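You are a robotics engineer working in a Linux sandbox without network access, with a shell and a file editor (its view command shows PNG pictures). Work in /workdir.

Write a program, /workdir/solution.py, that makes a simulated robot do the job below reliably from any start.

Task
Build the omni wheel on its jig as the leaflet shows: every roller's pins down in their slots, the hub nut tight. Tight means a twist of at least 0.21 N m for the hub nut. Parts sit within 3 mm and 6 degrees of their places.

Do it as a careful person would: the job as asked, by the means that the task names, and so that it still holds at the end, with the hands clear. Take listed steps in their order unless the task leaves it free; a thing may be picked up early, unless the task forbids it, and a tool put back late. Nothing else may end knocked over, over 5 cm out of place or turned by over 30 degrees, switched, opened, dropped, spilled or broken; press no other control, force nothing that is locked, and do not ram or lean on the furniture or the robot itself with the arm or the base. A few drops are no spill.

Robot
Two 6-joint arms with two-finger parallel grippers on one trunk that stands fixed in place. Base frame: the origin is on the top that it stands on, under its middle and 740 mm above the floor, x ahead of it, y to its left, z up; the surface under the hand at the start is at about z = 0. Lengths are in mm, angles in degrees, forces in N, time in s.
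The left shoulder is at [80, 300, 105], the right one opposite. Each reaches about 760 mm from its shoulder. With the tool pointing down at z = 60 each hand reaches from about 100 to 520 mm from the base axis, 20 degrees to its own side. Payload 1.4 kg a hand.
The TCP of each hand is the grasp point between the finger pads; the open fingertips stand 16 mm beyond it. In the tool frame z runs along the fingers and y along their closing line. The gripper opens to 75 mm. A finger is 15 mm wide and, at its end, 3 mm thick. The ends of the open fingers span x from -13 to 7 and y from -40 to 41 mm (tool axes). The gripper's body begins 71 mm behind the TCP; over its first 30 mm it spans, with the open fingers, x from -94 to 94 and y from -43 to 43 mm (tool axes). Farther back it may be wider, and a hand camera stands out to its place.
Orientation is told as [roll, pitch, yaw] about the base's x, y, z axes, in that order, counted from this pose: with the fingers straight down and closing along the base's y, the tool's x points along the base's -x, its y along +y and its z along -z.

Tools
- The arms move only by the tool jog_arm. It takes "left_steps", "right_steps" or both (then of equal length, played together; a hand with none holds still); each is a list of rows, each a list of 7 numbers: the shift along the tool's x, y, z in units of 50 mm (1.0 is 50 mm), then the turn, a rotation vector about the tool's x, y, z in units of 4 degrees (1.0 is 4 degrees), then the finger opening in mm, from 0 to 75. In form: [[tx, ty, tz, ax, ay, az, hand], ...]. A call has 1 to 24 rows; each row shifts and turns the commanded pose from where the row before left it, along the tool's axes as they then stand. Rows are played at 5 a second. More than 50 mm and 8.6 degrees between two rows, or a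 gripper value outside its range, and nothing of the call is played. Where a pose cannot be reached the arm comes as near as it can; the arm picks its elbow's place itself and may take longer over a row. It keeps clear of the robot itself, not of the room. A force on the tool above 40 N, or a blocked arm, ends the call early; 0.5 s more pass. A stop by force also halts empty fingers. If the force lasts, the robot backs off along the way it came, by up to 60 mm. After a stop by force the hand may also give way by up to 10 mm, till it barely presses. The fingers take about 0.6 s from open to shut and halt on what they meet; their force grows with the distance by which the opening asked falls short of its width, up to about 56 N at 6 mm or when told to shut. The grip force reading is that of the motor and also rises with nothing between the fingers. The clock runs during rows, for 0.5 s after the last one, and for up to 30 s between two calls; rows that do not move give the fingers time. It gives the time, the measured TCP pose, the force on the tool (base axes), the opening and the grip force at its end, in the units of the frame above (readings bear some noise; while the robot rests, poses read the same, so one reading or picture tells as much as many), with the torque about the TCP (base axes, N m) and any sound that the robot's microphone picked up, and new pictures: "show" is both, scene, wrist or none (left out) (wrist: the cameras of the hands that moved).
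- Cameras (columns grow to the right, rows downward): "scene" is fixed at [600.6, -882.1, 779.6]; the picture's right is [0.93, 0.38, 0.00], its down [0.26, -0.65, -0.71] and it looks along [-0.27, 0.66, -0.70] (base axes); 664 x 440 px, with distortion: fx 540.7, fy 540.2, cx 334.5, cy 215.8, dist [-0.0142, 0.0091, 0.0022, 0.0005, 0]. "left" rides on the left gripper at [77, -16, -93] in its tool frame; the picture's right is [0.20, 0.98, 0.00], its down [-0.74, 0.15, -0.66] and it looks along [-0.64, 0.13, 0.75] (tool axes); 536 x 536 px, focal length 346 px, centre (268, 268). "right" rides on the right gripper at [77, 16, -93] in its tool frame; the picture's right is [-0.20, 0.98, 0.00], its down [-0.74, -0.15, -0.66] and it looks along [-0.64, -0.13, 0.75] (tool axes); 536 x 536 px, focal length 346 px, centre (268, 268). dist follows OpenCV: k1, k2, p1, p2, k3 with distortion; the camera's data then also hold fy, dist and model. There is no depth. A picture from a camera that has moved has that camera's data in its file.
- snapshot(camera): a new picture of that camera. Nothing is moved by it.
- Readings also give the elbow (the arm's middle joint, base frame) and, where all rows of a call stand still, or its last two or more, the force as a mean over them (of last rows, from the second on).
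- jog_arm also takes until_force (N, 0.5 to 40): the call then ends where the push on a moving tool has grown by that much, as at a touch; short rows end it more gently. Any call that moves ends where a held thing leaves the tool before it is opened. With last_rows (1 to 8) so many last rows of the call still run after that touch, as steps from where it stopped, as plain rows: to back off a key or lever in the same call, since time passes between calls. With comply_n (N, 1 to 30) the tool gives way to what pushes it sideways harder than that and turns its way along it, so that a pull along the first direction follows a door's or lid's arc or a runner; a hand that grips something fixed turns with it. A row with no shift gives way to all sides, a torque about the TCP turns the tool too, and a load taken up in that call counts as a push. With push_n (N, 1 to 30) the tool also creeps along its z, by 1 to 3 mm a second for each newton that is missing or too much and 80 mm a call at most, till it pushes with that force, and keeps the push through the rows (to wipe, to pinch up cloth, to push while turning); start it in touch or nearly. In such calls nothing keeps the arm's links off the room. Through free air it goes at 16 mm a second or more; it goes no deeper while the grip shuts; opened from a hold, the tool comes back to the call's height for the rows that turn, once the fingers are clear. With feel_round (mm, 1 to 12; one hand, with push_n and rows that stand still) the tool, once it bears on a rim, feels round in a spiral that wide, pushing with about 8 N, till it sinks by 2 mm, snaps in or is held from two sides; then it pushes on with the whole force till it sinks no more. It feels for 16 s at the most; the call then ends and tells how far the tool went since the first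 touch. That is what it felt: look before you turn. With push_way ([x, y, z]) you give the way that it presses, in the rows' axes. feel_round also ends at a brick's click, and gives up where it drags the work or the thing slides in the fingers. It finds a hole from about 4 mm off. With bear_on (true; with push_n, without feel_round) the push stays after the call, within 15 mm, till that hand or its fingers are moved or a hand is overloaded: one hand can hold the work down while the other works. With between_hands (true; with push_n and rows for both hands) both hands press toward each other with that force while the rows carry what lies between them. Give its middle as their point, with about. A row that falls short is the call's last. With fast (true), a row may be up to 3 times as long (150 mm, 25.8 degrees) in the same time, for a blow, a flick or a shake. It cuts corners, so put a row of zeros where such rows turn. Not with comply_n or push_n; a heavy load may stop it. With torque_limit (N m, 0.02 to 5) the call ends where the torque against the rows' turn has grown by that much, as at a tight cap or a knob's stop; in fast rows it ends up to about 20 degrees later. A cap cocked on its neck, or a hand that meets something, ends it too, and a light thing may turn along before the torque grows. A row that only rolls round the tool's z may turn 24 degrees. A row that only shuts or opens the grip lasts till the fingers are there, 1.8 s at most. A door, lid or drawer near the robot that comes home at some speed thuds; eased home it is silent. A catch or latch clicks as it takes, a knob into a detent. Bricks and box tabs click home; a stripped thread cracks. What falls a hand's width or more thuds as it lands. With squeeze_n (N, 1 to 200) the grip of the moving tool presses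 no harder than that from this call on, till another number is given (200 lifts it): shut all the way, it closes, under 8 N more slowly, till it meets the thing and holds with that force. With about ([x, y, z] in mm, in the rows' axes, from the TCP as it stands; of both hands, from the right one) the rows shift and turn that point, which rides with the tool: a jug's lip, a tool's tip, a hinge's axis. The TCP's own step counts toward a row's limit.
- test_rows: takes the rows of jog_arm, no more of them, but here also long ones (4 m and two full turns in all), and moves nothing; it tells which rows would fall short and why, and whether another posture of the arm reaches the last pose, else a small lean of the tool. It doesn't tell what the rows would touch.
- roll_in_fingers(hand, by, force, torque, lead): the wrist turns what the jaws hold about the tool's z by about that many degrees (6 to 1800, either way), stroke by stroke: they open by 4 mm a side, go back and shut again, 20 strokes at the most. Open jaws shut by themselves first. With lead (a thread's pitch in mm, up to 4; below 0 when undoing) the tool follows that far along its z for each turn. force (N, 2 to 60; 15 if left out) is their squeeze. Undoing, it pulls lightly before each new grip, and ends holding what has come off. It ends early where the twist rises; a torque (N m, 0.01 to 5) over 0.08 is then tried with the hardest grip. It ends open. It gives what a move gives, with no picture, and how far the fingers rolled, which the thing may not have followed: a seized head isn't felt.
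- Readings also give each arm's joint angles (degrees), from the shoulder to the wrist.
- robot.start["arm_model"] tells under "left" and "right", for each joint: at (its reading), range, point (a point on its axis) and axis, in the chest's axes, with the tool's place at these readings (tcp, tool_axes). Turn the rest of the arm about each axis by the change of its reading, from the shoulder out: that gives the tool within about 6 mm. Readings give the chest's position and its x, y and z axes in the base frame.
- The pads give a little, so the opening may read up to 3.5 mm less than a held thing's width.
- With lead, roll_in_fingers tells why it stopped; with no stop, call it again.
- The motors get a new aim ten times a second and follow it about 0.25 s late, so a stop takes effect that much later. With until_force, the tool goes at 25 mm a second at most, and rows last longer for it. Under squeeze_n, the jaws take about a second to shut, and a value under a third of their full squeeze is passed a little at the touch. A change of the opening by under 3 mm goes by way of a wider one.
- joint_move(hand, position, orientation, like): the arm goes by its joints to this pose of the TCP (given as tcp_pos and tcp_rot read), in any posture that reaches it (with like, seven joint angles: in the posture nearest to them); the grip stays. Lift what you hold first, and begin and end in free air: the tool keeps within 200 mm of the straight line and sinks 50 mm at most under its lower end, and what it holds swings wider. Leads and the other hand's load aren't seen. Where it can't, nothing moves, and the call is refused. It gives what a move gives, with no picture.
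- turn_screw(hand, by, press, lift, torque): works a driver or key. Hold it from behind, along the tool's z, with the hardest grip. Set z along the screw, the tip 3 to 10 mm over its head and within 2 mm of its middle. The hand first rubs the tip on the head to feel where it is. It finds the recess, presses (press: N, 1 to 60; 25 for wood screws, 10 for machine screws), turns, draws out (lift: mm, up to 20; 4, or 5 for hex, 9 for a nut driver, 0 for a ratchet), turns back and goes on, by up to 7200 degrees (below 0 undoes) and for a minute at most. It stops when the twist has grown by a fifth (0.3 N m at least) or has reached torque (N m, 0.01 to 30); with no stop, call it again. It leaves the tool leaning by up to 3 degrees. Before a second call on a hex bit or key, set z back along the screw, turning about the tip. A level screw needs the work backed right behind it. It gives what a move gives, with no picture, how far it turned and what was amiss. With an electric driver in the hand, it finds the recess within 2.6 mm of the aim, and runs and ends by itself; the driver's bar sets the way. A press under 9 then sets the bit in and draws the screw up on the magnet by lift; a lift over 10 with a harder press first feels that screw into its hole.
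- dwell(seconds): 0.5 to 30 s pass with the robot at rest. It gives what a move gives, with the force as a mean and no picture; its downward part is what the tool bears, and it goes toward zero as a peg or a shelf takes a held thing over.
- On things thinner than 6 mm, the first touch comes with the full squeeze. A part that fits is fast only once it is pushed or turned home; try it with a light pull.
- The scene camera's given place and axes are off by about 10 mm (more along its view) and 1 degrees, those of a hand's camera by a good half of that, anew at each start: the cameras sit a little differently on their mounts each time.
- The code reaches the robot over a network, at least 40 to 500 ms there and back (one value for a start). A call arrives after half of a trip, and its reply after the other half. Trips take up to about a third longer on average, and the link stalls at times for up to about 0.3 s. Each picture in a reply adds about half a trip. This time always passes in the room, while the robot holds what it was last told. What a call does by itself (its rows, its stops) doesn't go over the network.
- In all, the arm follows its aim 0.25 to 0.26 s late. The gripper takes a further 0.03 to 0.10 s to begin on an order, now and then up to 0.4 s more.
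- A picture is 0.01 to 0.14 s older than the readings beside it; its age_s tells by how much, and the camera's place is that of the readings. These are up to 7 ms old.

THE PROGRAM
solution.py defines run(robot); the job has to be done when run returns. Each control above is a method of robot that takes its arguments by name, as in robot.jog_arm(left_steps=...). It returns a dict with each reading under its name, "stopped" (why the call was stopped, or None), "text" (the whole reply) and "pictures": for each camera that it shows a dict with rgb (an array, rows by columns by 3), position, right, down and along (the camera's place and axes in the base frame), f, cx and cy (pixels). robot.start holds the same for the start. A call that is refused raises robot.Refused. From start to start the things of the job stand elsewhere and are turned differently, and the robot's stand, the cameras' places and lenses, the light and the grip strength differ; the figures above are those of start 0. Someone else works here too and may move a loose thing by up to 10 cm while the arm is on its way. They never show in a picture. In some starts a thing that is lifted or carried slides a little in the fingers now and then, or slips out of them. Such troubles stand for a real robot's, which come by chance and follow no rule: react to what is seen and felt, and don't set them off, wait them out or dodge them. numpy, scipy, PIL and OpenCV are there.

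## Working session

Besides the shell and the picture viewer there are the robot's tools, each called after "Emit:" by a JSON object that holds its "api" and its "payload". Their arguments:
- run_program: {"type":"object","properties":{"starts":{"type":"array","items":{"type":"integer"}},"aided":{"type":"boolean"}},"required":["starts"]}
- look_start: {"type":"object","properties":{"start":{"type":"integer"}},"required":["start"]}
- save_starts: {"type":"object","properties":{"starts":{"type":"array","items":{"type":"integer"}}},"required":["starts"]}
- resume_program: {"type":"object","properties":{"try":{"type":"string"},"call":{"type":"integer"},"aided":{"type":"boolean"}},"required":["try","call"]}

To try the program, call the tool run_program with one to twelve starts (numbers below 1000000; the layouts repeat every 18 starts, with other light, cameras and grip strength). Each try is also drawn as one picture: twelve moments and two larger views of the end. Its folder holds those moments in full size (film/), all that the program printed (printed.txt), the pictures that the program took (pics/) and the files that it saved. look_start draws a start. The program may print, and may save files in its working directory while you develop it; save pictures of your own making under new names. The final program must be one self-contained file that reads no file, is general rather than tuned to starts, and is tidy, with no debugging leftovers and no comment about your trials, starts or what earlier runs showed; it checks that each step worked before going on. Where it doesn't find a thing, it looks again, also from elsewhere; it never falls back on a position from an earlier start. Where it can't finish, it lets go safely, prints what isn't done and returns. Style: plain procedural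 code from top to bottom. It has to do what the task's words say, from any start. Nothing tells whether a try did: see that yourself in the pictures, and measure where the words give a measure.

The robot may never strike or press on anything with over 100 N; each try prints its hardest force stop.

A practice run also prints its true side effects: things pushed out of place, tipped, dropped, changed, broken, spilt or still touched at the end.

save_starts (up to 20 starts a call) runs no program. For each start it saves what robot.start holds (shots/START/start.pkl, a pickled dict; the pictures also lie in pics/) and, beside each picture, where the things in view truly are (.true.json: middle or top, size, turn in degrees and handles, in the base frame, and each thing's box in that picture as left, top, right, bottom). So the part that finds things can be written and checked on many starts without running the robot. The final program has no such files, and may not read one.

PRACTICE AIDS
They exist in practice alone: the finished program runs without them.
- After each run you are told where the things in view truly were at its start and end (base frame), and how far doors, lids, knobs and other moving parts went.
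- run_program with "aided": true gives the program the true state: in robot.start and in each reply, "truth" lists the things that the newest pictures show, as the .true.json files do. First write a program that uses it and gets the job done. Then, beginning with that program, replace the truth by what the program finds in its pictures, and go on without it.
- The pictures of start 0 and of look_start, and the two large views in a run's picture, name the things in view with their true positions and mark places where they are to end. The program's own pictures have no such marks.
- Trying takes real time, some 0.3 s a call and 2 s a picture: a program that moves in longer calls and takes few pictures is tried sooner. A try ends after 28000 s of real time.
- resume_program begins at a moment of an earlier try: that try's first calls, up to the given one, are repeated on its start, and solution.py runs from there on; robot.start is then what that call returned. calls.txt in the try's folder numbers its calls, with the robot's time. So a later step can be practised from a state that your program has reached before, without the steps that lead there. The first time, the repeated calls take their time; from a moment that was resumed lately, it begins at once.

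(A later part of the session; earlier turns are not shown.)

```bash
cd /workdir; cat src/a_base.py; cat src/d_move.py
```

```text
"""Builds the omni wheel: five rollers, middle plate, five rollers, cover plate, hub nut.

Lengths are in mm and angles in degrees. A pose is a 4x4 matrix, a posture six joint angles.
"""
import cv2
import numpy as np
from scipy.optimize import least_squares, linear_sum_assignment
from scipy.sparse.csgraph import dijkstra
from scipy.spatial.transform import Rotation

ARM = {}      # for each hand: posture, motor aims, calibration, what it holds
WORLD = {}    # where the things were last seen


# ---------------------------------------------------------------- poses

def turn(axis, degrees):
    """Rotation about x, y or z (0, 1, 2)."""
    angle = np.radians(degrees)
    pose = np.zeros(np.shape(angle) + (4, 4)) + np.eye(4)
    i, j = (axis + 1) % 3, (axis + 2) % 3
    pose[..., i, i] = pose[..., j, j] = np.cos(angle)
    pose[..., j, i] = np.sin(angle)
    pose[..., i, j] = -np.sin(angle)
    return pose


def shift(x, y, z):
    pose = np.zeros(np.broadcast(x, y, z).shape + (4, 4)) + np.eye(4)
    pose[..., 0, 3], pose[..., 1, 3], pose[..., 2, 3] = x, y, z
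    return pose


def inverse(pose):
    return np.linalg.inv(pose)


def carry(pose, points):
    """The points of a frame, seen from outside of it."""
    return points @ np.swapaxes(pose[..., :3, :3], -1, -2) + pose[..., None, :3, 3]


def to_step(pose):
    """A pose as shift and rotation vector."""
    return np.r_[pose[:3, 3], Rotation.from_matrix(pose[:3, :3]).as_rotvec(degrees=True)]


def from_step(step):
    pose = shift(*step[:3])
    pose[:3, :3] = Rotation.from_rotvec(step[3:], degrees=True).as_matrix()
    return pose


def heading(pose):
    return np.degrees(np.arctan2(pose[1, 0], pose[0, 0]))


def level(pose, z):
    """The pose laid flat at this height."""
    return shift(pose[0, 3], pose[1, 3], z) @ turn(2, heading(pose))


def lean(pose):
    return np.degrees(np.arccos(np.clip(pose[..., 2, 2], -1, 1)))


def apart(a, b):
    """Level distance between two poses."""
    return np.linalg.norm((a - b)[..., :2, 3], axis=-1)


def grid(*values):
    """All combinations of the values, as flat arrays."""
    return [a.ravel().astype(float) for a in np.meshgrid(*values, indexing='ij')]


def unit(vectors):
    return vectors / np.maximum(np.linalg.norm(vectors, axis=-1, keepdims=True), 1e-9)


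def ring(radius, count):
    angle = np.arange(count) * 2 * np.pi / count
    return radius * np.c_[np.cos(angle), np.sin(angle)]


def at_height(points, z):
    return np.c_[points, np.full(len(points), float(z))]


# ---------------------------------------------------------------- the parts

ROLLER_CIRCLE = 48.8      # from the shaft to a roller's axis
RIM = 58.6                # outer radius of the spoke plates
JIG_TOP = 41.0
HUB_FACE = 55.0           # top of the hub's spokes above the bench
MIDDLE_FACE = 22.9        # top of the middle plate's spokes above its underside
COVER_TOP = 19.6
SHAFT_STEP = 95.0         # where the plain shaft ends and the thread begins
SHAFT_TOP = 116.0
THREAD_START = 7.0        # the nut slides down the shaft to this height above the cover
NUT_RADIUS, NUT_HEIGHT = 15.0, 15.0
NUT_MIDDLE = 9.3          # of its knurled body, above the end of its collar
BARREL, BARREL_END, BARREL_HALF = 11.0, 8.65, 16.5
PIN_DEPTH = 4.0           # a seated roller's axis below the face with the slots
IN_HOLDER = 16.0          # a roller's axis above the bench in its holder

NAMES = {'roller': 'roller', 'middle': 'middle plate', 'cover': 'cover plate', 'nut': 'nut'}
PLACES = {'hub': np.eye(4), 'middle': shift(0, 0, HUB_FACE) @ turn(2, 36),
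          'cover': shift(0, 0, HUB_FACE + MIDDLE_FACE) @ turn(2, 36), 'nut': shift(0, 0, HUB_FACE + MIDDLE_FACE + COVER_TOP)}
NUT_RIMS = np.vstack([at_height(ring(radius, 36), z) for radius, z in ((7.8, 0), (NUT_RADIUS, 4), (NUT_RADIUS, NUT_HEIGHT))])


def star(slots):
    """Outline of five spokes with their heads. The gaps for the rollers lie at 0, 72, ... degrees."""
    spoke = turn(2, 36)[:2, :2]
    half = [spoke @ [15.5, -3.85], spoke @ [47.9, -3.85], [41, 17.3]]
    if slots:
        half += [[45.9, 17.3], [45.9, 22.9], [51.7, 22.9], [51.7, 17.3]]
    half = np.array(half + [RIM * turn(2, a)[:2, 0] for a in (17.2, 26.6)])
    mirror = spoke @ np.diag([1, -1]) @ spoke.T
    one = np.vstack([[16, 0], half, RIM * spoke[:, 0], half[::-1] @ mirror])
    return np.vstack([one @ turn(2, 72 * k)[:2, :2].T for k in range(5)])


# Each shape is a stack of prisms: outline, from z, to z, and the edges that show
# (b: bottom, t: top, u: upright corners, s: the sides of a round one, h: rim of a hole).
SHAPES = {
    'hub': [(star(False), 41.15, 49.5, 'b'), (star(True), 49.5, HUB_FACE, 'tu'),
            (ring(6, 24), HUB_FACE, SHAFT_STEP, 's'), (ring(4, 24), SHAFT_STEP, SHAFT_TOP, '')],
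    'middle': [(star(False) @ turn(2, 36)[:2, :2].T, 0, 8.5, 'btu'), (star(False), 8.5, 17.4, 'b'),
               (star(True), 17.4, MIDDLE_FACE, 'tu'), (ring(13, 48), MIDDLE_FACE, 31.3, 'ts'),
               (ring(6.28, 24), 31.3, 31.3, 'h')],
    'cover': [(star(False), 0, 8.3, 'btu'), (ring(17.4, 48), 8.3, COVER_TOP, 'ts'),
              (ring(6.27, 24), COVER_TOP, COVER_TOP, 'h')],
    'nut': [(ring(14.9, 48), 4.0, 14.2, 'bts'), (ring(14.1, 48), 14.2, NUT_HEIGHT, 't')],
    'collar': [(ring(7.8, 40), 0, 4.0, 'bt')],
}


# ---------------------------------------------------------------- the arms

HANDS = ('left', 'right')
OTHER = {'left': 'right', 'right': 'left'}
BASE = {'left': (60, 300), 'right': (60, -300)}
LIMITS = {'left': np.array([[-173, -88, 20, -88, -88, -118], [148, 118, 175, 88, 88, 118]]),
          'right': np.array([[-148, -88, 20, -88, -88, -118], [173, 118, 175, 88, 88, 118]])}
DOWN = turn(1, 180)       # fingers down, closing along y
READY = np.array([0, 25, 74, 81, 0, 0.0])     # about this posture the readings of the TCP's place are true
FINGERTIP = 16.0


def links(hand, posture):
    """Frames of the upper arm, the forearm, the wrist and the tool."""
    q = np.moveaxis(np.asarray(posture, float), -1, 0)
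    upper = shift(*BASE[hand], 105) @ turn(2, q[0]) @ shift(20, 0, 0) @ turn(1, q[1])
    fore = upper @ shift(0, 0, 264) @ turn(1, q[2])
    wrist = fore @ shift(-60, 0, 245) @ turn(1, q[3])
    return upper, fore, wrist, wrist @ shift(0, 0, 74) @ turn(0, q[4]) @ turn(2, q[5]) @ shift(44, 0, 166.3)


def tool_at(hand, posture):
    return links(hand, posture)[3]


def posture_for(hand, pose):
    """Joint angles, elbow up, that bring the tool to this pose; the elbow is straight where it is too far."""
    centre = (pose @ np.array([-44, 0, -166.3, 1]))[..., :3] - [*BASE[hand], 105]
    swing = np.arctan2(centre[..., 1], centre[..., 0])
    rest = turn(2, -np.degrees(swing)) @ pose
    pitch = np.arctan2(rest[..., 0, 2], rest[..., 2, 2]) % (2 * np.pi)
    out = np.hypot(centre[..., 0], centre[..., 1]) - 20 - 74 * np.sin(pitch)
    up = centre[..., 2] - 74 * np.cos(pitch)
    fore = np.hypot(60, 245)
    bend = np.arccos(np.clip((out ** 2 + up ** 2 - 264 ** 2 - fore ** 2) / (2 * 264 * fore), -1, 1))
    shoulder = np.arctan2(out, up) - np.arctan2(fore * np.sin(bend), 264 + fore * np.cos(bend))
    elbow = bend + np.arctan2(60, 245)
    return np.degrees(np.stack([swing, shoulder, elbow, pitch - shoulder - elbow,
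                                -np.arcsin(np.clip(rest[..., 1, 2], -1, 1)),
                                np.arctan2(rest[..., 1, 0], rest[..., 1, 1])], -1))


def true_posture(hand, motors):
    """The posture that the arm is in when its motors read so."""
    return posture_for(hand, shift(*ARM[hand]['shift']) @ tool_at(hand, motors)) + ARM[hand]['offset']


def motors_for(hand, posture):
    return posture_for(hand, shift(*-ARM[hand]['shift']) @ tool_at(hand, posture - ARM[hand]['offset']))


def slack(hand, posture):
    """Degrees left till a joint's limit, or till the robot would refuse to come nearer to a shoulder, a foot or the mast."""
    motors = motors_for(hand, posture)
    to_limits = np.minimum(np.minimum(motors, posture) - LIMITS[hand][0], LIMITS[hand][1] - np.maximum(motors, posture))
    wrist, tool = links(hand, motors)[2:]
    points = np.concatenate([carry(tool, np.array([[82, 16 if hand == 'right' else -16, -99], [-44, 0, -166], [-80, 0, -90]])),
                             carry(wrist, np.array([[-70, 0, 65]]))], -2)
    mast = (13 - 0.34 * np.maximum(points[..., 2:] - 98, 0)) * [1, 0]
    keep_off = (BASE[hand], [84, 60, 0, 0]), (BASE[OTHER[hand]], [84, 100, 95, 84]), (mast, [42, 65, 45, 65])
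    room = np.min([np.linalg.norm(points[..., :2] - axis, axis=-1) - least for axis, least in keep_off], 0)
    beside_foot = np.abs(np.abs(tool[..., :3, 3] - [60, 0, 20]) - [0, 300, 0]) - [0, 65, 0]
    room = np.minimum(room.min(-1), np.linalg.norm(np.maximum(beside_foot, 0), axis=-1) - 78)
    return np.minimum(to_limits.min(-1), room / 3)


def posture_now(hand):
    return true_posture(hand, ARM[hand]['motors'])


def tool_now(hand):
    return tool_at(hand, posture_now(hand))


def azimuth(hand, point):
    return np.degrees(np.arctan2(point[1] - BASE[hand][1], point[0] - BASE[hand][0]))


# ---------------------------------------------------------------- moving

FRICTION = np.array([0.3, 0.75, 0.55, 0.35, 0.3, 0.3])    # how far each joint trails its aim
SHAKE = (1, -0.85, 0.7, -0.55, 0.4, -0.25, 0.1, 0)
TREMOR = np.array([0, 0, 0, 0.7, 0.7, 0.8])               # a shake of the wrist that frees it from its friction
WRIST, SHOULDER_AND_WRIST = [3, 4, 5], [1, 3, 4, 5]


def read_pose(reply, hand):
    pose = shift(*reply[hand + '_tcp_pos'])
    pose[:3, :3] = Rotation.from_euler('xyz', reply[hand + '_tcp_rot'], degrees=True).as_matrix()
    return pose @ DOWN


def note(reply):
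    """Takes over the readings of a reply."""
    for hand in HANDS:
        angles = np.delete(reply[hand + '_joint angles'], 2) - [0, 0, 0, 0, 90, 0]
        angles *= [-1, 1, 1, 1, -1, -1] if hand == 'left' else 1
        ARM[hand]['motors'] = angles + 0.3 * np.clip(posture_for(hand, read_pose(reply, hand)) - angles, -0.2, 0.2)
        ARM[hand]['opening'] = reply[hand + '_opening']
        ARM[hand]['force'], ARM[hand]['torque'] = np.array(reply[hand + '_wrist_force']), np.array(reply[hand + '_torque'])
    WORLD['time'] = reply['time']  #DBG
    for k in reply:  #DBG
        if any(w in k for w in ('sound', 'heard', 'micro')): log('SOUND', k, reply[k])  #DBG
        if 'hardest' in k and _ST.get(k) != str(reply[k]): _ST[k] = str(reply[k]); log('PRESS', k, reply[k])  #DBG


def take_aim(reply, hand):
    """After a stop the robot's aim is the pose that it measured."""
    ARM[hand]['aim'] = posture_for(hand, read_pose(reply, hand))


def free_joints(robot, hand, reply):
    """Brings back a joint that was pushed past its end, from where no row would move the arm."""
    inside = np.clip(ARM[hand]['aim'], LIMITS[hand][0] + 3, LIMITS[hand][1] - 3)
    if np.abs(inside - ARM[hand]['aim']).max() > 3.2:
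        pose = tool_at(hand, inside) @ DOWN
        angles = Rotation.from_matrix(pose[:3, :3]).as_euler('xyz', degrees=True)
        log('FREE JOINTS', ARM[hand]['aim'])  #DBG
        note(robot.joint_move(hand=hand, position=pose[:3, 3].tolist(), orientation=angles.tolist(), like=list(reply[hand + '_joint angles'])))
        ARM[hand]['aim'] = inside


def play(robot, hand, aims, opening=None, **options):
    """Plays motor aims, each in one row or as many as it needs. Tells whether all were played."""
    arm = ARM[hand]
    if opening is not None:
        arm['grip'] = float(opening)
    path = [arm['aim']]
    for aim in np.clip(aims, LIMITS[hand][0] + 0.3, LIMITS[hand][1] - 0.3):
        probe = tool_at(hand, np.linspace(path[-1], aim, 7))
        steps = 6 * np.array([to_step(inverse(a) @ b) for a, b in zip(probe, probe[1:])])
        count = max(np.linalg.norm(steps[:, :3], axis=1).max() / 44, np.linalg.norm(steps[:, 3:], axis=1).max() / 7.8,
                    np.abs(aim - path[-1]).max() / 9)
        path += list(np.linspace(path[-1], aim, int(count) + 2)[1:])
    poses = tool_at(hand, np.array(path))
    rows = [(to_step(inverse(a) @ b) / [50, 50, 50, 4, 4, 4]).tolist() + [arm['grip']] for a, b in zip(poses, poses[1:])]
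    for first in range(0, len(rows), 24):
        reply = robot.jog_arm(**{hand + '_steps': rows[first:first + 24]}, **options)
        note(reply)
        if reply['stopped'] or any('out of reach' in key for key in reply):
            log('STOP', reply['stopped'], [k for k in reply if 'reach' in k], ARM[hand]['opening'], ARM[hand]['force'])  #DBG
            take_aim(reply, hand)
            free_joints(robot, hand, reply)
            return False
    arm['aim'] = path[-1]
    return True


def glide(robot, hand, corners, opening=None, shake=None, touch=False, **options):
    """Goes through these postures, each joint aimed as far ahead as its friction holds it back.

    Unless the move may end in touch, what it is off by corrects the aim, which wanders over many calls.
    """
    arm = ARM[hand]
    here, aims = arm['motors'], []
    if not corners:
        return False
    for goal in motors_for(hand, np.array(corners)):
        lead = FRICTION * np.clip((goal - here) / 0.06, -1, 1)
        aims += [here + 0.8 * lead] * (not aims) + [goal + lead]
        here = goal
    if shake is None:
        aims += [aims[-1], aims[-1], here]
    else:
        aims += [np.where(shake > 0, here + shake * k, aims[-1] if i < 2 else here) for i, k in enumerate(SHAKE)]
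    before = arm['motors']  #DBG
    done = play(robot, hand, aims, opening, **options)
    if done and not touch:
        arm['aim'] = arm['aim'] + 0.2 * np.clip(arm['motors'] - here, -0.8, 0.8)
    MOVES.append((hand, before, motors_for(hand, corners[-2]) if len(corners) > 1 else before, here, arm['motors'], shake, touch))  #DBG
    return done or (not touch and effort(arm['motors'] - here) < 2.5)


def along(hand, poses):
    """Postures for these poses of the tool, as far as the arm gets."""
    postures = posture_for(hand, poses)
    return list(postures[np.logical_and.accumulate(slack(hand, postures) > 0.5)])


def straight(hand, goal, step=12):
    """Postures along the straight line from the tool's pose to the goal."""
    start = tool_now(hand)
    way = to_step(inverse(start) @ goal)
    count = int(max(np.linalg.norm(way[:3]), 3 * np.linalg.norm(way[3:])) / step) + 1
    return along(hand, np.array([start @ from_step(way * (k + 1) / count) for k in range(count)]))


def move(robot, hand, goal, opening=None, **options):
    """Goes straight to a pose. Tells whether it got there."""
    postures = straight(hand, goal)
    return glide(robot, hand, postures, opening, **options) and np.allclose(tool_at(hand, postures[-1]), goal, atol=0.1)


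def solve(hand, target, point, joints, tilt_weight=0.05):
    """The posture, differing in these joints only, that brings a frame on the tool to the target."""
    posture, weights = posture_now(hand), np.array([1, 1, 1, tilt_weight, tilt_weight, 0.6])
    start = posture.copy()
    for _ in range(3):
        trials = np.vstack([posture, posture + 0.05 * np.eye(6)[joints]])
        misses = np.array([to_step(pose) for pose in inverse(target) @ tool_at(hand, trials) @ point]) * weights
        if joints == WRIST:
            misses[:, 2] *= 0.05
        jacobian = (misses[1:] - misses[0]) / 0.05
        posture[joints] -= np.linalg.solve(jacobian @ jacobian.T + 0.01 * np.eye(len(joints)),
                                           jacobian @ misses[0] + 0.01 * (posture - start)[joints])
    return posture


def set_grip(robot, hand, opening, rows=2, **options):
    return play(robot, hand, [ARM[hand]['aim']] * rows, opening, **options)


def travel(robot, hand, goal, opening=None, onward=None):
    """Goes to a posture by a free path. Tells whether it got there.

    The other arm makes room for that, and for the pose to which the tool will go on.
    """
    other, width = OTHER[hand], max(opening or 0, ARM[hand]['opening'])
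    stays = np.array([goal] if onward is None else [goal, posture_for(hand, onward)])
    room = min(gap[:, 1:].min() for gap in gaps(hand, stays, width, arm_solids(other, posture_now(other)), loaded=True))
    way = find_way(hand, goal, width) if room > 35 else None
    for elsewhere in (False, True):
        if way is None:
            passed = [*np.linspace(posture_now(hand), goal, 4), *stays[1:]]
            park(robot, other, [part for posture in passed for part in arm_solids(hand, posture)], elsewhere)
            way = find_way(hand, goal, width)
    log('travel', hand, goal.round(), 'no way' if way is None else len(way))  #DBG
    ARM[hand]['parked'] = False
    return way is not None and glide(robot, hand, way, opening)


def park(robot, hand, clear_of=(), elsewhere=False):
    """Folds an arm away, clear of these solids, where it hides least of the work from the fixed camera."""
    arm = ARM[hand]
    if arm['parked'] and not clear_of and not elsewhere:
        return
    now, work = posture_now(hand), WORLD['leaflet'] @ shift(0, -200, 0)
    swing, roll, high = grid(np.arange(-70, 141, 10) * np.sign(BASE[hand][1]), (-80, 0, 80), (0, 1))
    postures = np.c_[swing, [-18, 110, 78, 0] + np.outer(high, [-10, -20, -10, 0]), roll]
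    centres, radii = arm_spheres(hand, postures)
    spots = carry(work, at_height(np.stack(grid(np.arange(-400, 401, 80), np.arange(-240, 161, 80)), 1), 10))
    rays = unit(spots - WORLD['camera'])
    misses = np.linalg.norm(np.cross((centres - WORLD['camera'])[:, :, None], rays), axis=-1)
    hides = (misses < radii[:, None] + 25).any(1).sum(1)
    room, planned = (np.hstack(gaps(hand, postures, 75, solids, loaded=True)).min(1) for solids in (obstacles(hand), clear_of))
    walled = np.hstack(gaps(hand, postures, 75, room_solids())).min(1) < 0
    passed = (swing - now[0]) * (swing[:, None] - swing) > 0
    crowding = np.maximum(420 - apart(tool_at(hand, postures), work), 0) / 12
    cost = hides + crowding + 3 * high + np.abs(postures - now).sum(1) / 60 + 2 * np.maximum(45 - np.minimum(room, planned), 0)
    cost += 2 * (passed & walled).sum(1) + 100 * elsewhere * (np.abs(swing - now[0]) < 35)
    for k in [k for k in np.argsort(cost) if room[k] > 12][:8]:
        way = find_way(hand, postures[k], arm['opening'])
        log('park', hand, postures[k], way is not None)  #DBG
        if way is not None and glide(robot, hand, way):
            break
    arm['parked'] = True
```

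```bash
cd /workdir; cat src/b_space.py; cat src/z_dbg.py; cat w/rl.py; cat w/show.py
```

```text
# ---------------------------------------------------------------- what is in the way

def solid(pose, half, is_round=False, pad=0.0):
    """A box, or a cylinder along z, with these half sizes and a padding."""
    return pose, np.array(half, float), is_round, pad


def post(pose, radius, z0, z1):
    return solid(pose @ shift(0, 0, (z0 + z1) / 2), (radius, radius, (z1 - z0) / 2), True)


def roller_solid(pose):
    return solid(pose @ turn(1, 90), (BARREL - 0.5, BARREL - 0.5, BARREL_HALF + 2), True)


def star_solids(pose, z0, z1):
    out = []
    for angle in range(36, 360, 72):
        spoke = pose @ turn(2, angle) @ shift(0, 0, (z0 + z1) / 2)
        out.append(solid(spoke @ shift(25, 0, 0), (25, 4, (z1 - z0) / 2)))
        out.append(solid(spoke @ shift(51, 0, 0), (7, 15, (z1 - z0) / 2)))
    return out


def loose_solids(kind, pose):
    if kind == 'roller':
        return [roller_solid(pose)]
    if kind == 'nut':
        return [post(pose, NUT_RADIUS, 0, NUT_HEIGHT)]
    if kind == 'middle':
        return [post(pose, RIM, 0, MIDDLE_FACE), post(pose, 13, 0, 31.3)]
    return [post(pose, RIM, 0, 8.3), post(pose, 17.4, 0, COVER_TOP)]


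def wheel_solids():
    wheel, stage = WORLD['wheel'], WORLD['stage']
    out = [post(wheel, 68, 0, 8), post(wheel, 27, 0, 41), post(wheel, 6, 0, SHAFT_STEP), post(wheel, 4, 0, SHAFT_TOP)]
    face = wheel @ shift(0, 0, HUB_FACE)
    if stage == 'hub':
        out += star_solids(face, -14, 0) + [post(face, 16, -14, 0)]
    else:
        out += [post(face, RIM + 1, -14, 8.5), post(face, 13, 0, 31.3)]
        out += star_solids(face @ turn(2, 36), 8.5, MIDDLE_FACE)
    if stage == 'cover':
        out += loose_solids('cover', face @ shift(0, 0, MIDDLE_FACE))
    return out + [roller_solid(wheel @ seat(layer, k)) for layer, k in WORLD['seated']]


def seat(layer, k):
    """Place of a roller on the wheel: x along its axis, y towards the shaft."""
    z = HUB_FACE - PIN_DEPTH + layer * MIDDLE_FACE
    return turn(2, 72 * k + 36 * layer) @ shift(ROLLER_CIRCLE, 0, z) @ turn(2, 90)


def leaflet_solids():
    """The leaflet and the wall behind it."""
    leaflet = WORLD['leaflet']
    return [solid(leaflet @ turn(0, -27) @ shift(0, 30, 150), (210, 30, 150), pad=7),
            solid(leaflet @ shift(0, 150, 130), (210, 45, 135), pad=7),
            solid(leaflet @ shift(0, 360, 400), (1500, 200, 600))]


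def room_solids():
    """The camera mast, the arms' feet, the leaflet and the wall."""
    out = [post(shift(8, 0, 0), 47, 0, 45), post(shift(10, 0, 0), 32, 0, 110),
           post(shift(13, 0, 98) @ turn(1, -18.9), 20, 0, 500), solid(shift(-115, 0, 630), (60, 75, 75))]
    out += [post(shift(*BASE[hand], 0), 48, 0, 100) for hand in HANDS]
    return out + (leaflet_solids() if WORLD['leaflet'] is not None else [])


def arm_solids(hand, posture):
    tool = tool_at(hand, posture)
    balls = [solid(shift(*centre), (0, 0, 0), pad=radius + 10) for centre, radius in zip(*arm_spheres(hand, posture)) if radius > 15]
    return balls + [solid(tool @ shift(-42, 0, -75), (52, 54, 27), pad=10), solid(tool @ shift(-18, 0, -16), (26, 46, 32), pad=10)]


def standing_solids(but=None):
    """All that stands on the bench, but for one loose thing."""
    out = room_solids() + (wheel_solids() if WORLD['wheel'] is not None else [])
    for cradle in WORLD['cradles']:
        out.append(solid(cradle @ shift(0, 0, 1.5), (26, 24, 1.5)))
        out += [solid(cradle @ shift(x, 0, 7), (2.5, 24, 7)) for x in (-20, 20)]
    for thing in WORLD['loose']:
        if thing is not but:
            out += loose_solids(thing['kind'], thing['pose'])
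    return out


def obstacles(hand):
    """All that this hand has to keep clear of."""
    return standing_solids() + arm_solids(OTHER[hand], posture_now(OTHER[hand]))


def arm_spheres(hand, posture):
    """Centres and radii of spheres that cover the arm and the gripper's body."""
    rim = [(x, y, -76, 6) for x in (-90, -65, -40, -15, 5) for y in (-40, 0, 40)]
    side = 16 if hand == 'right' else -16
    local = ([(0, 0, z, 38) for z in (90, 130, 170, 210)],
             [(0, 0, 0, 50)] + [(-55, 0, z, 42) for z in (30, 80, 135, 190, 245)],
             [(0, 0, 60, 45), (-70, 0, 65, 42)],
             rim + [(-44, 0, -125, 42), (-80, 0, -100, 22), (-44, 28, -98, 20), (-44, -28, -98, 20),
                    (0, 0, -98, 20), (40, side / 2, -98, 12), (82, side, -99, 21)])
    centres = [carry(frame, np.array(part, float)[:, :3]) for frame, part in zip(links(hand, posture), local)]
    return np.concatenate(centres, -2), np.array([s[3] for part in local for s in part], float)


def finger_points(opening):
    """Points on the two fingers, in the tool's frame."""
    z, across, outer, side = grid([16, 11, 5, -3, -12, -25, -40, -56], [0, 0.3, 0.65, 1], [0, 1], [-1, 1])
    thick = np.interp(z, [-57, -12, 16], [26, 7.5, 2.7]) * (1 - 0.6 * across)
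    far = -5.5 - 0.89 * np.maximum(14 - z, 0)
    return np.c_[7 + across * (far - 7), side * (opening / 2 + outer * thick), z]


def load_points(hand):
    """Points on what the hand holds, in the tool's frame."""
    held = ARM[hand]['held']
    if held is None:
        return np.zeros((0, 3))
    if held['kind'] == 'roller':
        points = np.vstack([at_height(ring(10, 6), z) for z in (-20, 0, 20)])[:, ::-1]
    elif held['kind'] == 'nut':
        points = NUT_RIMS[::4]
    else:
        points = np.vstack([at_height(ring(r, n), 0) for r, n in ((RIM, 24), (40, 16), (20, 8))])
    return carry(held['pose'], points)


def distances(centres, radii, solids):
    """For each set of spheres its distance from the bench and from each solid, up to 60 mm."""
    out = np.full((len(centres), len(solids) + 1), 60.0)
    out[:, 0] = np.minimum((centres[..., 2] - radii).min(1), 60)
    low, high = (centres - radii[:, None]).min(1), (centres + radii[:, None]).max(1)
    for j, (pose, half, is_round, pad) in enumerate(solids):
        size = np.abs(pose[:3, :3]) @ half + pad + 30
        near = ((low < pose[:3, 3] + size) & (high > pose[:3, 3] - size)).all(1)
        if near.any():
            local = np.abs((centres[near] - pose[:3, 3]) @ pose[:3, :3])
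            if is_round:
                local[..., 0], local[..., 1] = np.hypot(local[..., 0], local[..., 1]), 0
            beyond = local - half
            signed = np.linalg.norm(np.maximum(beyond, 0), axis=-1) + np.minimum(beyond.max(-1), 0)
            out[near, j + 1] = np.minimum((signed - radii).min(1) - pad, 60)
    return out


def gaps(hand, postures, opening, solids, loaded=False):
    """Distances of the arm, and of the fingers with their load, from the bench and each solid."""
    points = np.vstack([finger_points(opening), load_points(hand)]) if loaded else finger_points(opening)
    fingers = distances(carry(tool_at(hand, postures), points), np.zeros(len(points)), solids)
    return distances(*arm_spheres(hand, postures), solids), fingers


def way_is_free(hand, corners, opening, solids, margin):
    """Whether a path keeps the margin; at its ends it may be as close as it has to be."""
    path = np.vstack([np.linspace(a, b, int(np.abs(b - a).max() / 2.5) + 2) for a, b in zip(corners, corners[1:])])
    room = slack(hand, path)
    if room.min() < min(room[0], room[-1], 2) - 1:
        return False
    gap = np.hstack(gaps(hand, path, opening, solids, loaded=True))
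    gone = np.r_[0, np.cumsum(np.linalg.norm(np.diff(tool_at(hand, path)[:, :3, 3], axis=0), axis=1))][:, None]
    needed = np.minimum(gap[0] + np.clip(0.2 * gone - 3, -1.5, 99), gap[-1] + np.clip(0.2 * (gone[-1] - gone) - 3, -1.5, 99))
    margins = np.full(gap.shape[1], margin)
    margins[[0, len(solids) + 1]] += 25     # loose things may lie on the bench unseen
    return (gap >= np.minimum(needed, margins)).all()


def raised(hand, posture, height):
    """The posture with the shoulder drawn back until the tool is this high."""
    ladder = posture - np.outer(np.arange(0, 50, 1.5), [0, 1, 0, 0, 0, 0])
    return ladder[np.argmax(np.minimum(tool_at(hand, ladder)[:, 2, 3], height))]


def effort(change):
    """How long a change of posture takes, in degrees of the joint that matters most."""
    return (np.abs(change) * [1, 1.3, 1, 1, 1, 0.6]).max(-1)


def search_way(hand, goal, opening, solids):
    """Corners of a free path that leads through postures strewn about, or None."""
    ends = [posture_now(hand), goal]
    strewn = np.random.uniform([-140, -55, 45, 20, -25, -100], [140, 35, 140, 85, 25, 100], (900, 6))
    near = [raised(hand, end, height) for end in ends for height in (110, 160, 220)]
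    near += [posture_for(hand, tool_at(hand, end) @ shift(0, 0, -back)) for end in ends for back in (40, 80)]
    strewn = np.vstack([near, strewn, np.repeat(near, 12, 0) + np.random.normal(0, 12, (12 * len(near), 6))])
    strewn = strewn[slack(hand, strewn) > 3]
    room = np.hstack(gaps(hand, strewn, opening, solids, loaded=True))
    nodes = np.vstack([ends, strewn[(room.min(1) > 20) & (room[:, [0, len(solids) + 1]].min(1) > 45)]])
    lengths, free = effort(nodes[:, None] - nodes), set()
    lengths = np.where(lengths < 70, lengths + lengths ** 2 / 100 + 5, 0)
    for _ in range(250):
        onward, way = dijkstra(lengths, indices=1, return_predecessors=True)[1], [0]
        while onward[way[-1]] >= 0:
            way.append(onward[way[-1]])
        for a, b in set(zip(way, way[1:])) - free:
            if not way_is_free(hand, nodes[[a, b]], opening, solids, 14):
                lengths[a, b] = lengths[b, a] = 0
            else:
                free.add((a, b))
        if set(zip(way, way[1:])) <= free:
            return list(nodes[way[1:]]) or None
    return None


def find_way(hand, goal, opening):
    """Corners of a free path from the present posture to the goal, or None."""
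    start, solids = posture_now(hand), obstacles(hand)
    ways = [[start, goal]]
    for height in (110, 160, 200, 250):
        a, b = raised(hand, start, height), raised(hand, goal, height)
        ways += [[start, a, b, goal], [start, a, goal], [start, b, goal]]
    a, b = raised(hand, start, 190), raised(hand, goal, 190)
    for shoulder, elbow, wrist in ((-20, 115, 70), (-35, 125, 75), (-20, 90, 60), (-10, 60, 60), (-45, 100, 70)):
        for roll in (goal[5], start[5], 0, 90, -90):
            folded = [np.array([q[0], shoulder, elbow, wrist, 0, roll]) for q in (start, goal)]
            ways += [[start, a, *folded, b, goal], [start, *folded, b, goal], [start, a, *folded, goal]]
    ways.sort(key=lambda way: effort(np.diff(way, axis=0)).sum())
    for margin in (24, 14):
        for way in ways:
            if way_is_free(hand, way, opening, solids, margin):
                return way[1:]
    return search_way(hand, goal, opening, solids)


import pickle as _pk, time as _tm, os as _os, copy as _cp  #DBG
MOVES = []; _LOG = []; _SK = {}; _ST = {'calls': 0, 'n': 0}  #DBG
np.set_printoptions(suppress=True, linewidth=200, precision=int(_os.environ.get("PR",1)), floatmode='fixed')  #DBG
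def log(*a):  #DBG
    line = f"{WORLD.get('time', 0):6.1f} c{_ST['calls']} p{_ST['n']} " + ' '.join(f'{x:.2f}' if isinstance(x, (float, np.floating)) else str(x) for x in a)  #DBG
    with open('log.txt', 'a') as f: f.write(line + '\n')  #DBG
def sketch(view, pose, outline, tag):  #DBG
    if 'n' not in view: view['n'] = _ST['n']  #DBG
    _SK.setdefault(view['n'], []).append((tag, drawn(view, pose, outline)[1].astype('f2'), pose))  #DBG
class _Watch:  #DBG
    def __init__(s, r): s.r = r; s.start = r.start; s.Refused = r.Refused  #DBG
    def __getattr__(s, name):  #DBG
        def call(**kw):  #DBG
            _ST['calls'] += 1; out = getattr(s.r, name)(**kw)  #DBG
            if name == 'snapshot':  #DBG
                _ST['truth'] = out.get('truth')  #DBG
                _ST['n'] += 1; pic = out['pictures'][kw['camera']]  #DBG
                cv2.imwrite(f"v{_ST['n']:03d}.png", pic['rgb'][..., ::-1])  #DBG
                _LOG.append((_ST['n'], kw['camera'], {k: v for k, v in pic.items() if k != 'rgb'}, _cp.deepcopy(ARM), _cp.deepcopy({k: v for k, v in WORLD.items() if k not in ('edges', 'scene')})))  #DBG
            return out  #DBG
        return call  #DBG
def true(name): return [(t['centre'], t['yaw']) for t in (_ST.get('truth') or []) if t['name'] == name] if isinstance(_ST.get('truth'), list) else str(_ST.get('truth'))[:300]  #DBG
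def watch(robot): return _Watch(robot)  #DBG
def checkpoint(robot, tag):  #DBG
    _ST['tag'] = tag; log('CHECKPOINT', tag, f'cpu {_tm.process_time():.0f}'); _pk.dump((ARM, dict(WORLD, edges={}), _ST), open(f"cp{_ST['calls']}.pkl", 'wb')); dump()  #DBG
def resumed(robot):  #DBG
    if not RESUME: return False  #DBG
    a, w, s = _pk.loads(RESUME); ARM.update(a); WORLD.update(w); _ST.update(s); WORLD['edges'] = {}; [x.setdefault('lead', LEAD) for x in a.values()]; return True  #DBG
def dump(): _pk.dump((MOVES, _LOG, _SK), open('dbg.pkl', 'wb'))  #DBG
def _skip(f, done):  #DBG
    return lambda *a: None if done(*a) else f(*a)  #DBG
_run = run  #DBG
def run(robot):  #DBG
    global set_up, find_wheel, add_layer, add_part  #DBG
    robot = watch(robot)  #DBG
    if resumed(robot):  #DBG
        set_up = find_wheel = lambda r: None  #DBG
        add_layer = _skip(add_layer, lambda r, l, k: WORLD['stage'] in (k, 'cover'))  #DBG
        if _ST.get('tag') == 'tighten': add_part = lambda r, k: True  #DBG
    try:  #DBG
        _run(robot); checkpoint(robot, 'end')  #DBG
    finally: dump()  #DBG
from dev import *
import os;os.chdir('/tmp')
globals().update(g:=load())
def run_data(run):
    d='/workdir/runs/'+run.replace(':','_start');M,L,S=pickle.load(open(d+'/dbg.pkl','rb'));return d,{l[0]:l for l in L},S
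def view_of(d,L,n):
    _,cam,pic,A,W=L[n];e=WORLD.get('edges',{});import copy
    ARM.clear();ARM.update(copy.deepcopy(A));[(a.setdefault('shift',np.zeros(3)),a.setdefault('shunned',[])) for a in ARM.values()];WORLD.clear();WORLD.update(copy.deepcopy(W));WORLD['edges']=e
    pic=dict(pic,rgb=cv2.imread(f'{d}/v{n:03d}.png')[...,::-1].copy());g['_ST']['n']=n
    return scene_view(pic) if cam=='scene' else hand_view(pic,cam)
def nearest_slot(wheel,load,layer=0):
    c=[seat(layer,k)@turn(2,a) for k in range(5) for a in (0,180)]
    return min(c,key=lambda s:np.abs(to_step(inverse(wheel@s)@load)[[0,1,5]]).sum())
import sys,pickle,cv2,numpy as np,glob
from dev import mont
run='/workdir/runs/'+sys.argv[1].replace(':','_start');M,L,S=pickle.load(open(run+'/dbg.pkl','rb'))
idx=eval(sys.argv[2]);cols=int(sys.argv[3]) if len(sys.argv)>3 else 3
x0,y0,w,h,s=eval(sys.argv[4]) if len(sys.argv)>4 else (0,0,536,440,1)
ims=[]
for n in idx:
    im=cv2.imread(f'{run}/v{n:03d}.png');im=np.uint8(255*(im/255.)**.65)
    if im.shape[0]!=536: im=cv2.resize(im,(int(w*s),int(w*s*440/664)),interpolation=cv2.INTER_AREA)
    else: im=cv2.resize(im[y0:y0+h,x0:x0+w],None,fx=s,fy=s,interpolation=cv2.INTER_CUBIC if s>=1 else cv2.INTER_AREA)
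    if len(sys.argv)<6:
      for tag,px,P in S.get(n,[]):
        for u in px.astype('f'): cv2.circle(im,tuple(np.int32((u-[x0,y0]+.5)*s).tolist()),0 if s<1.6 else 1,(0,255,0),-1)
    cv2.putText(im,f'{n} '+'|'.join(t[0] for t in S.get(n,[]))[:60],(3,14),0,.45,(0,255,255),1);ims.append(im)
mont(ims,cols)
```

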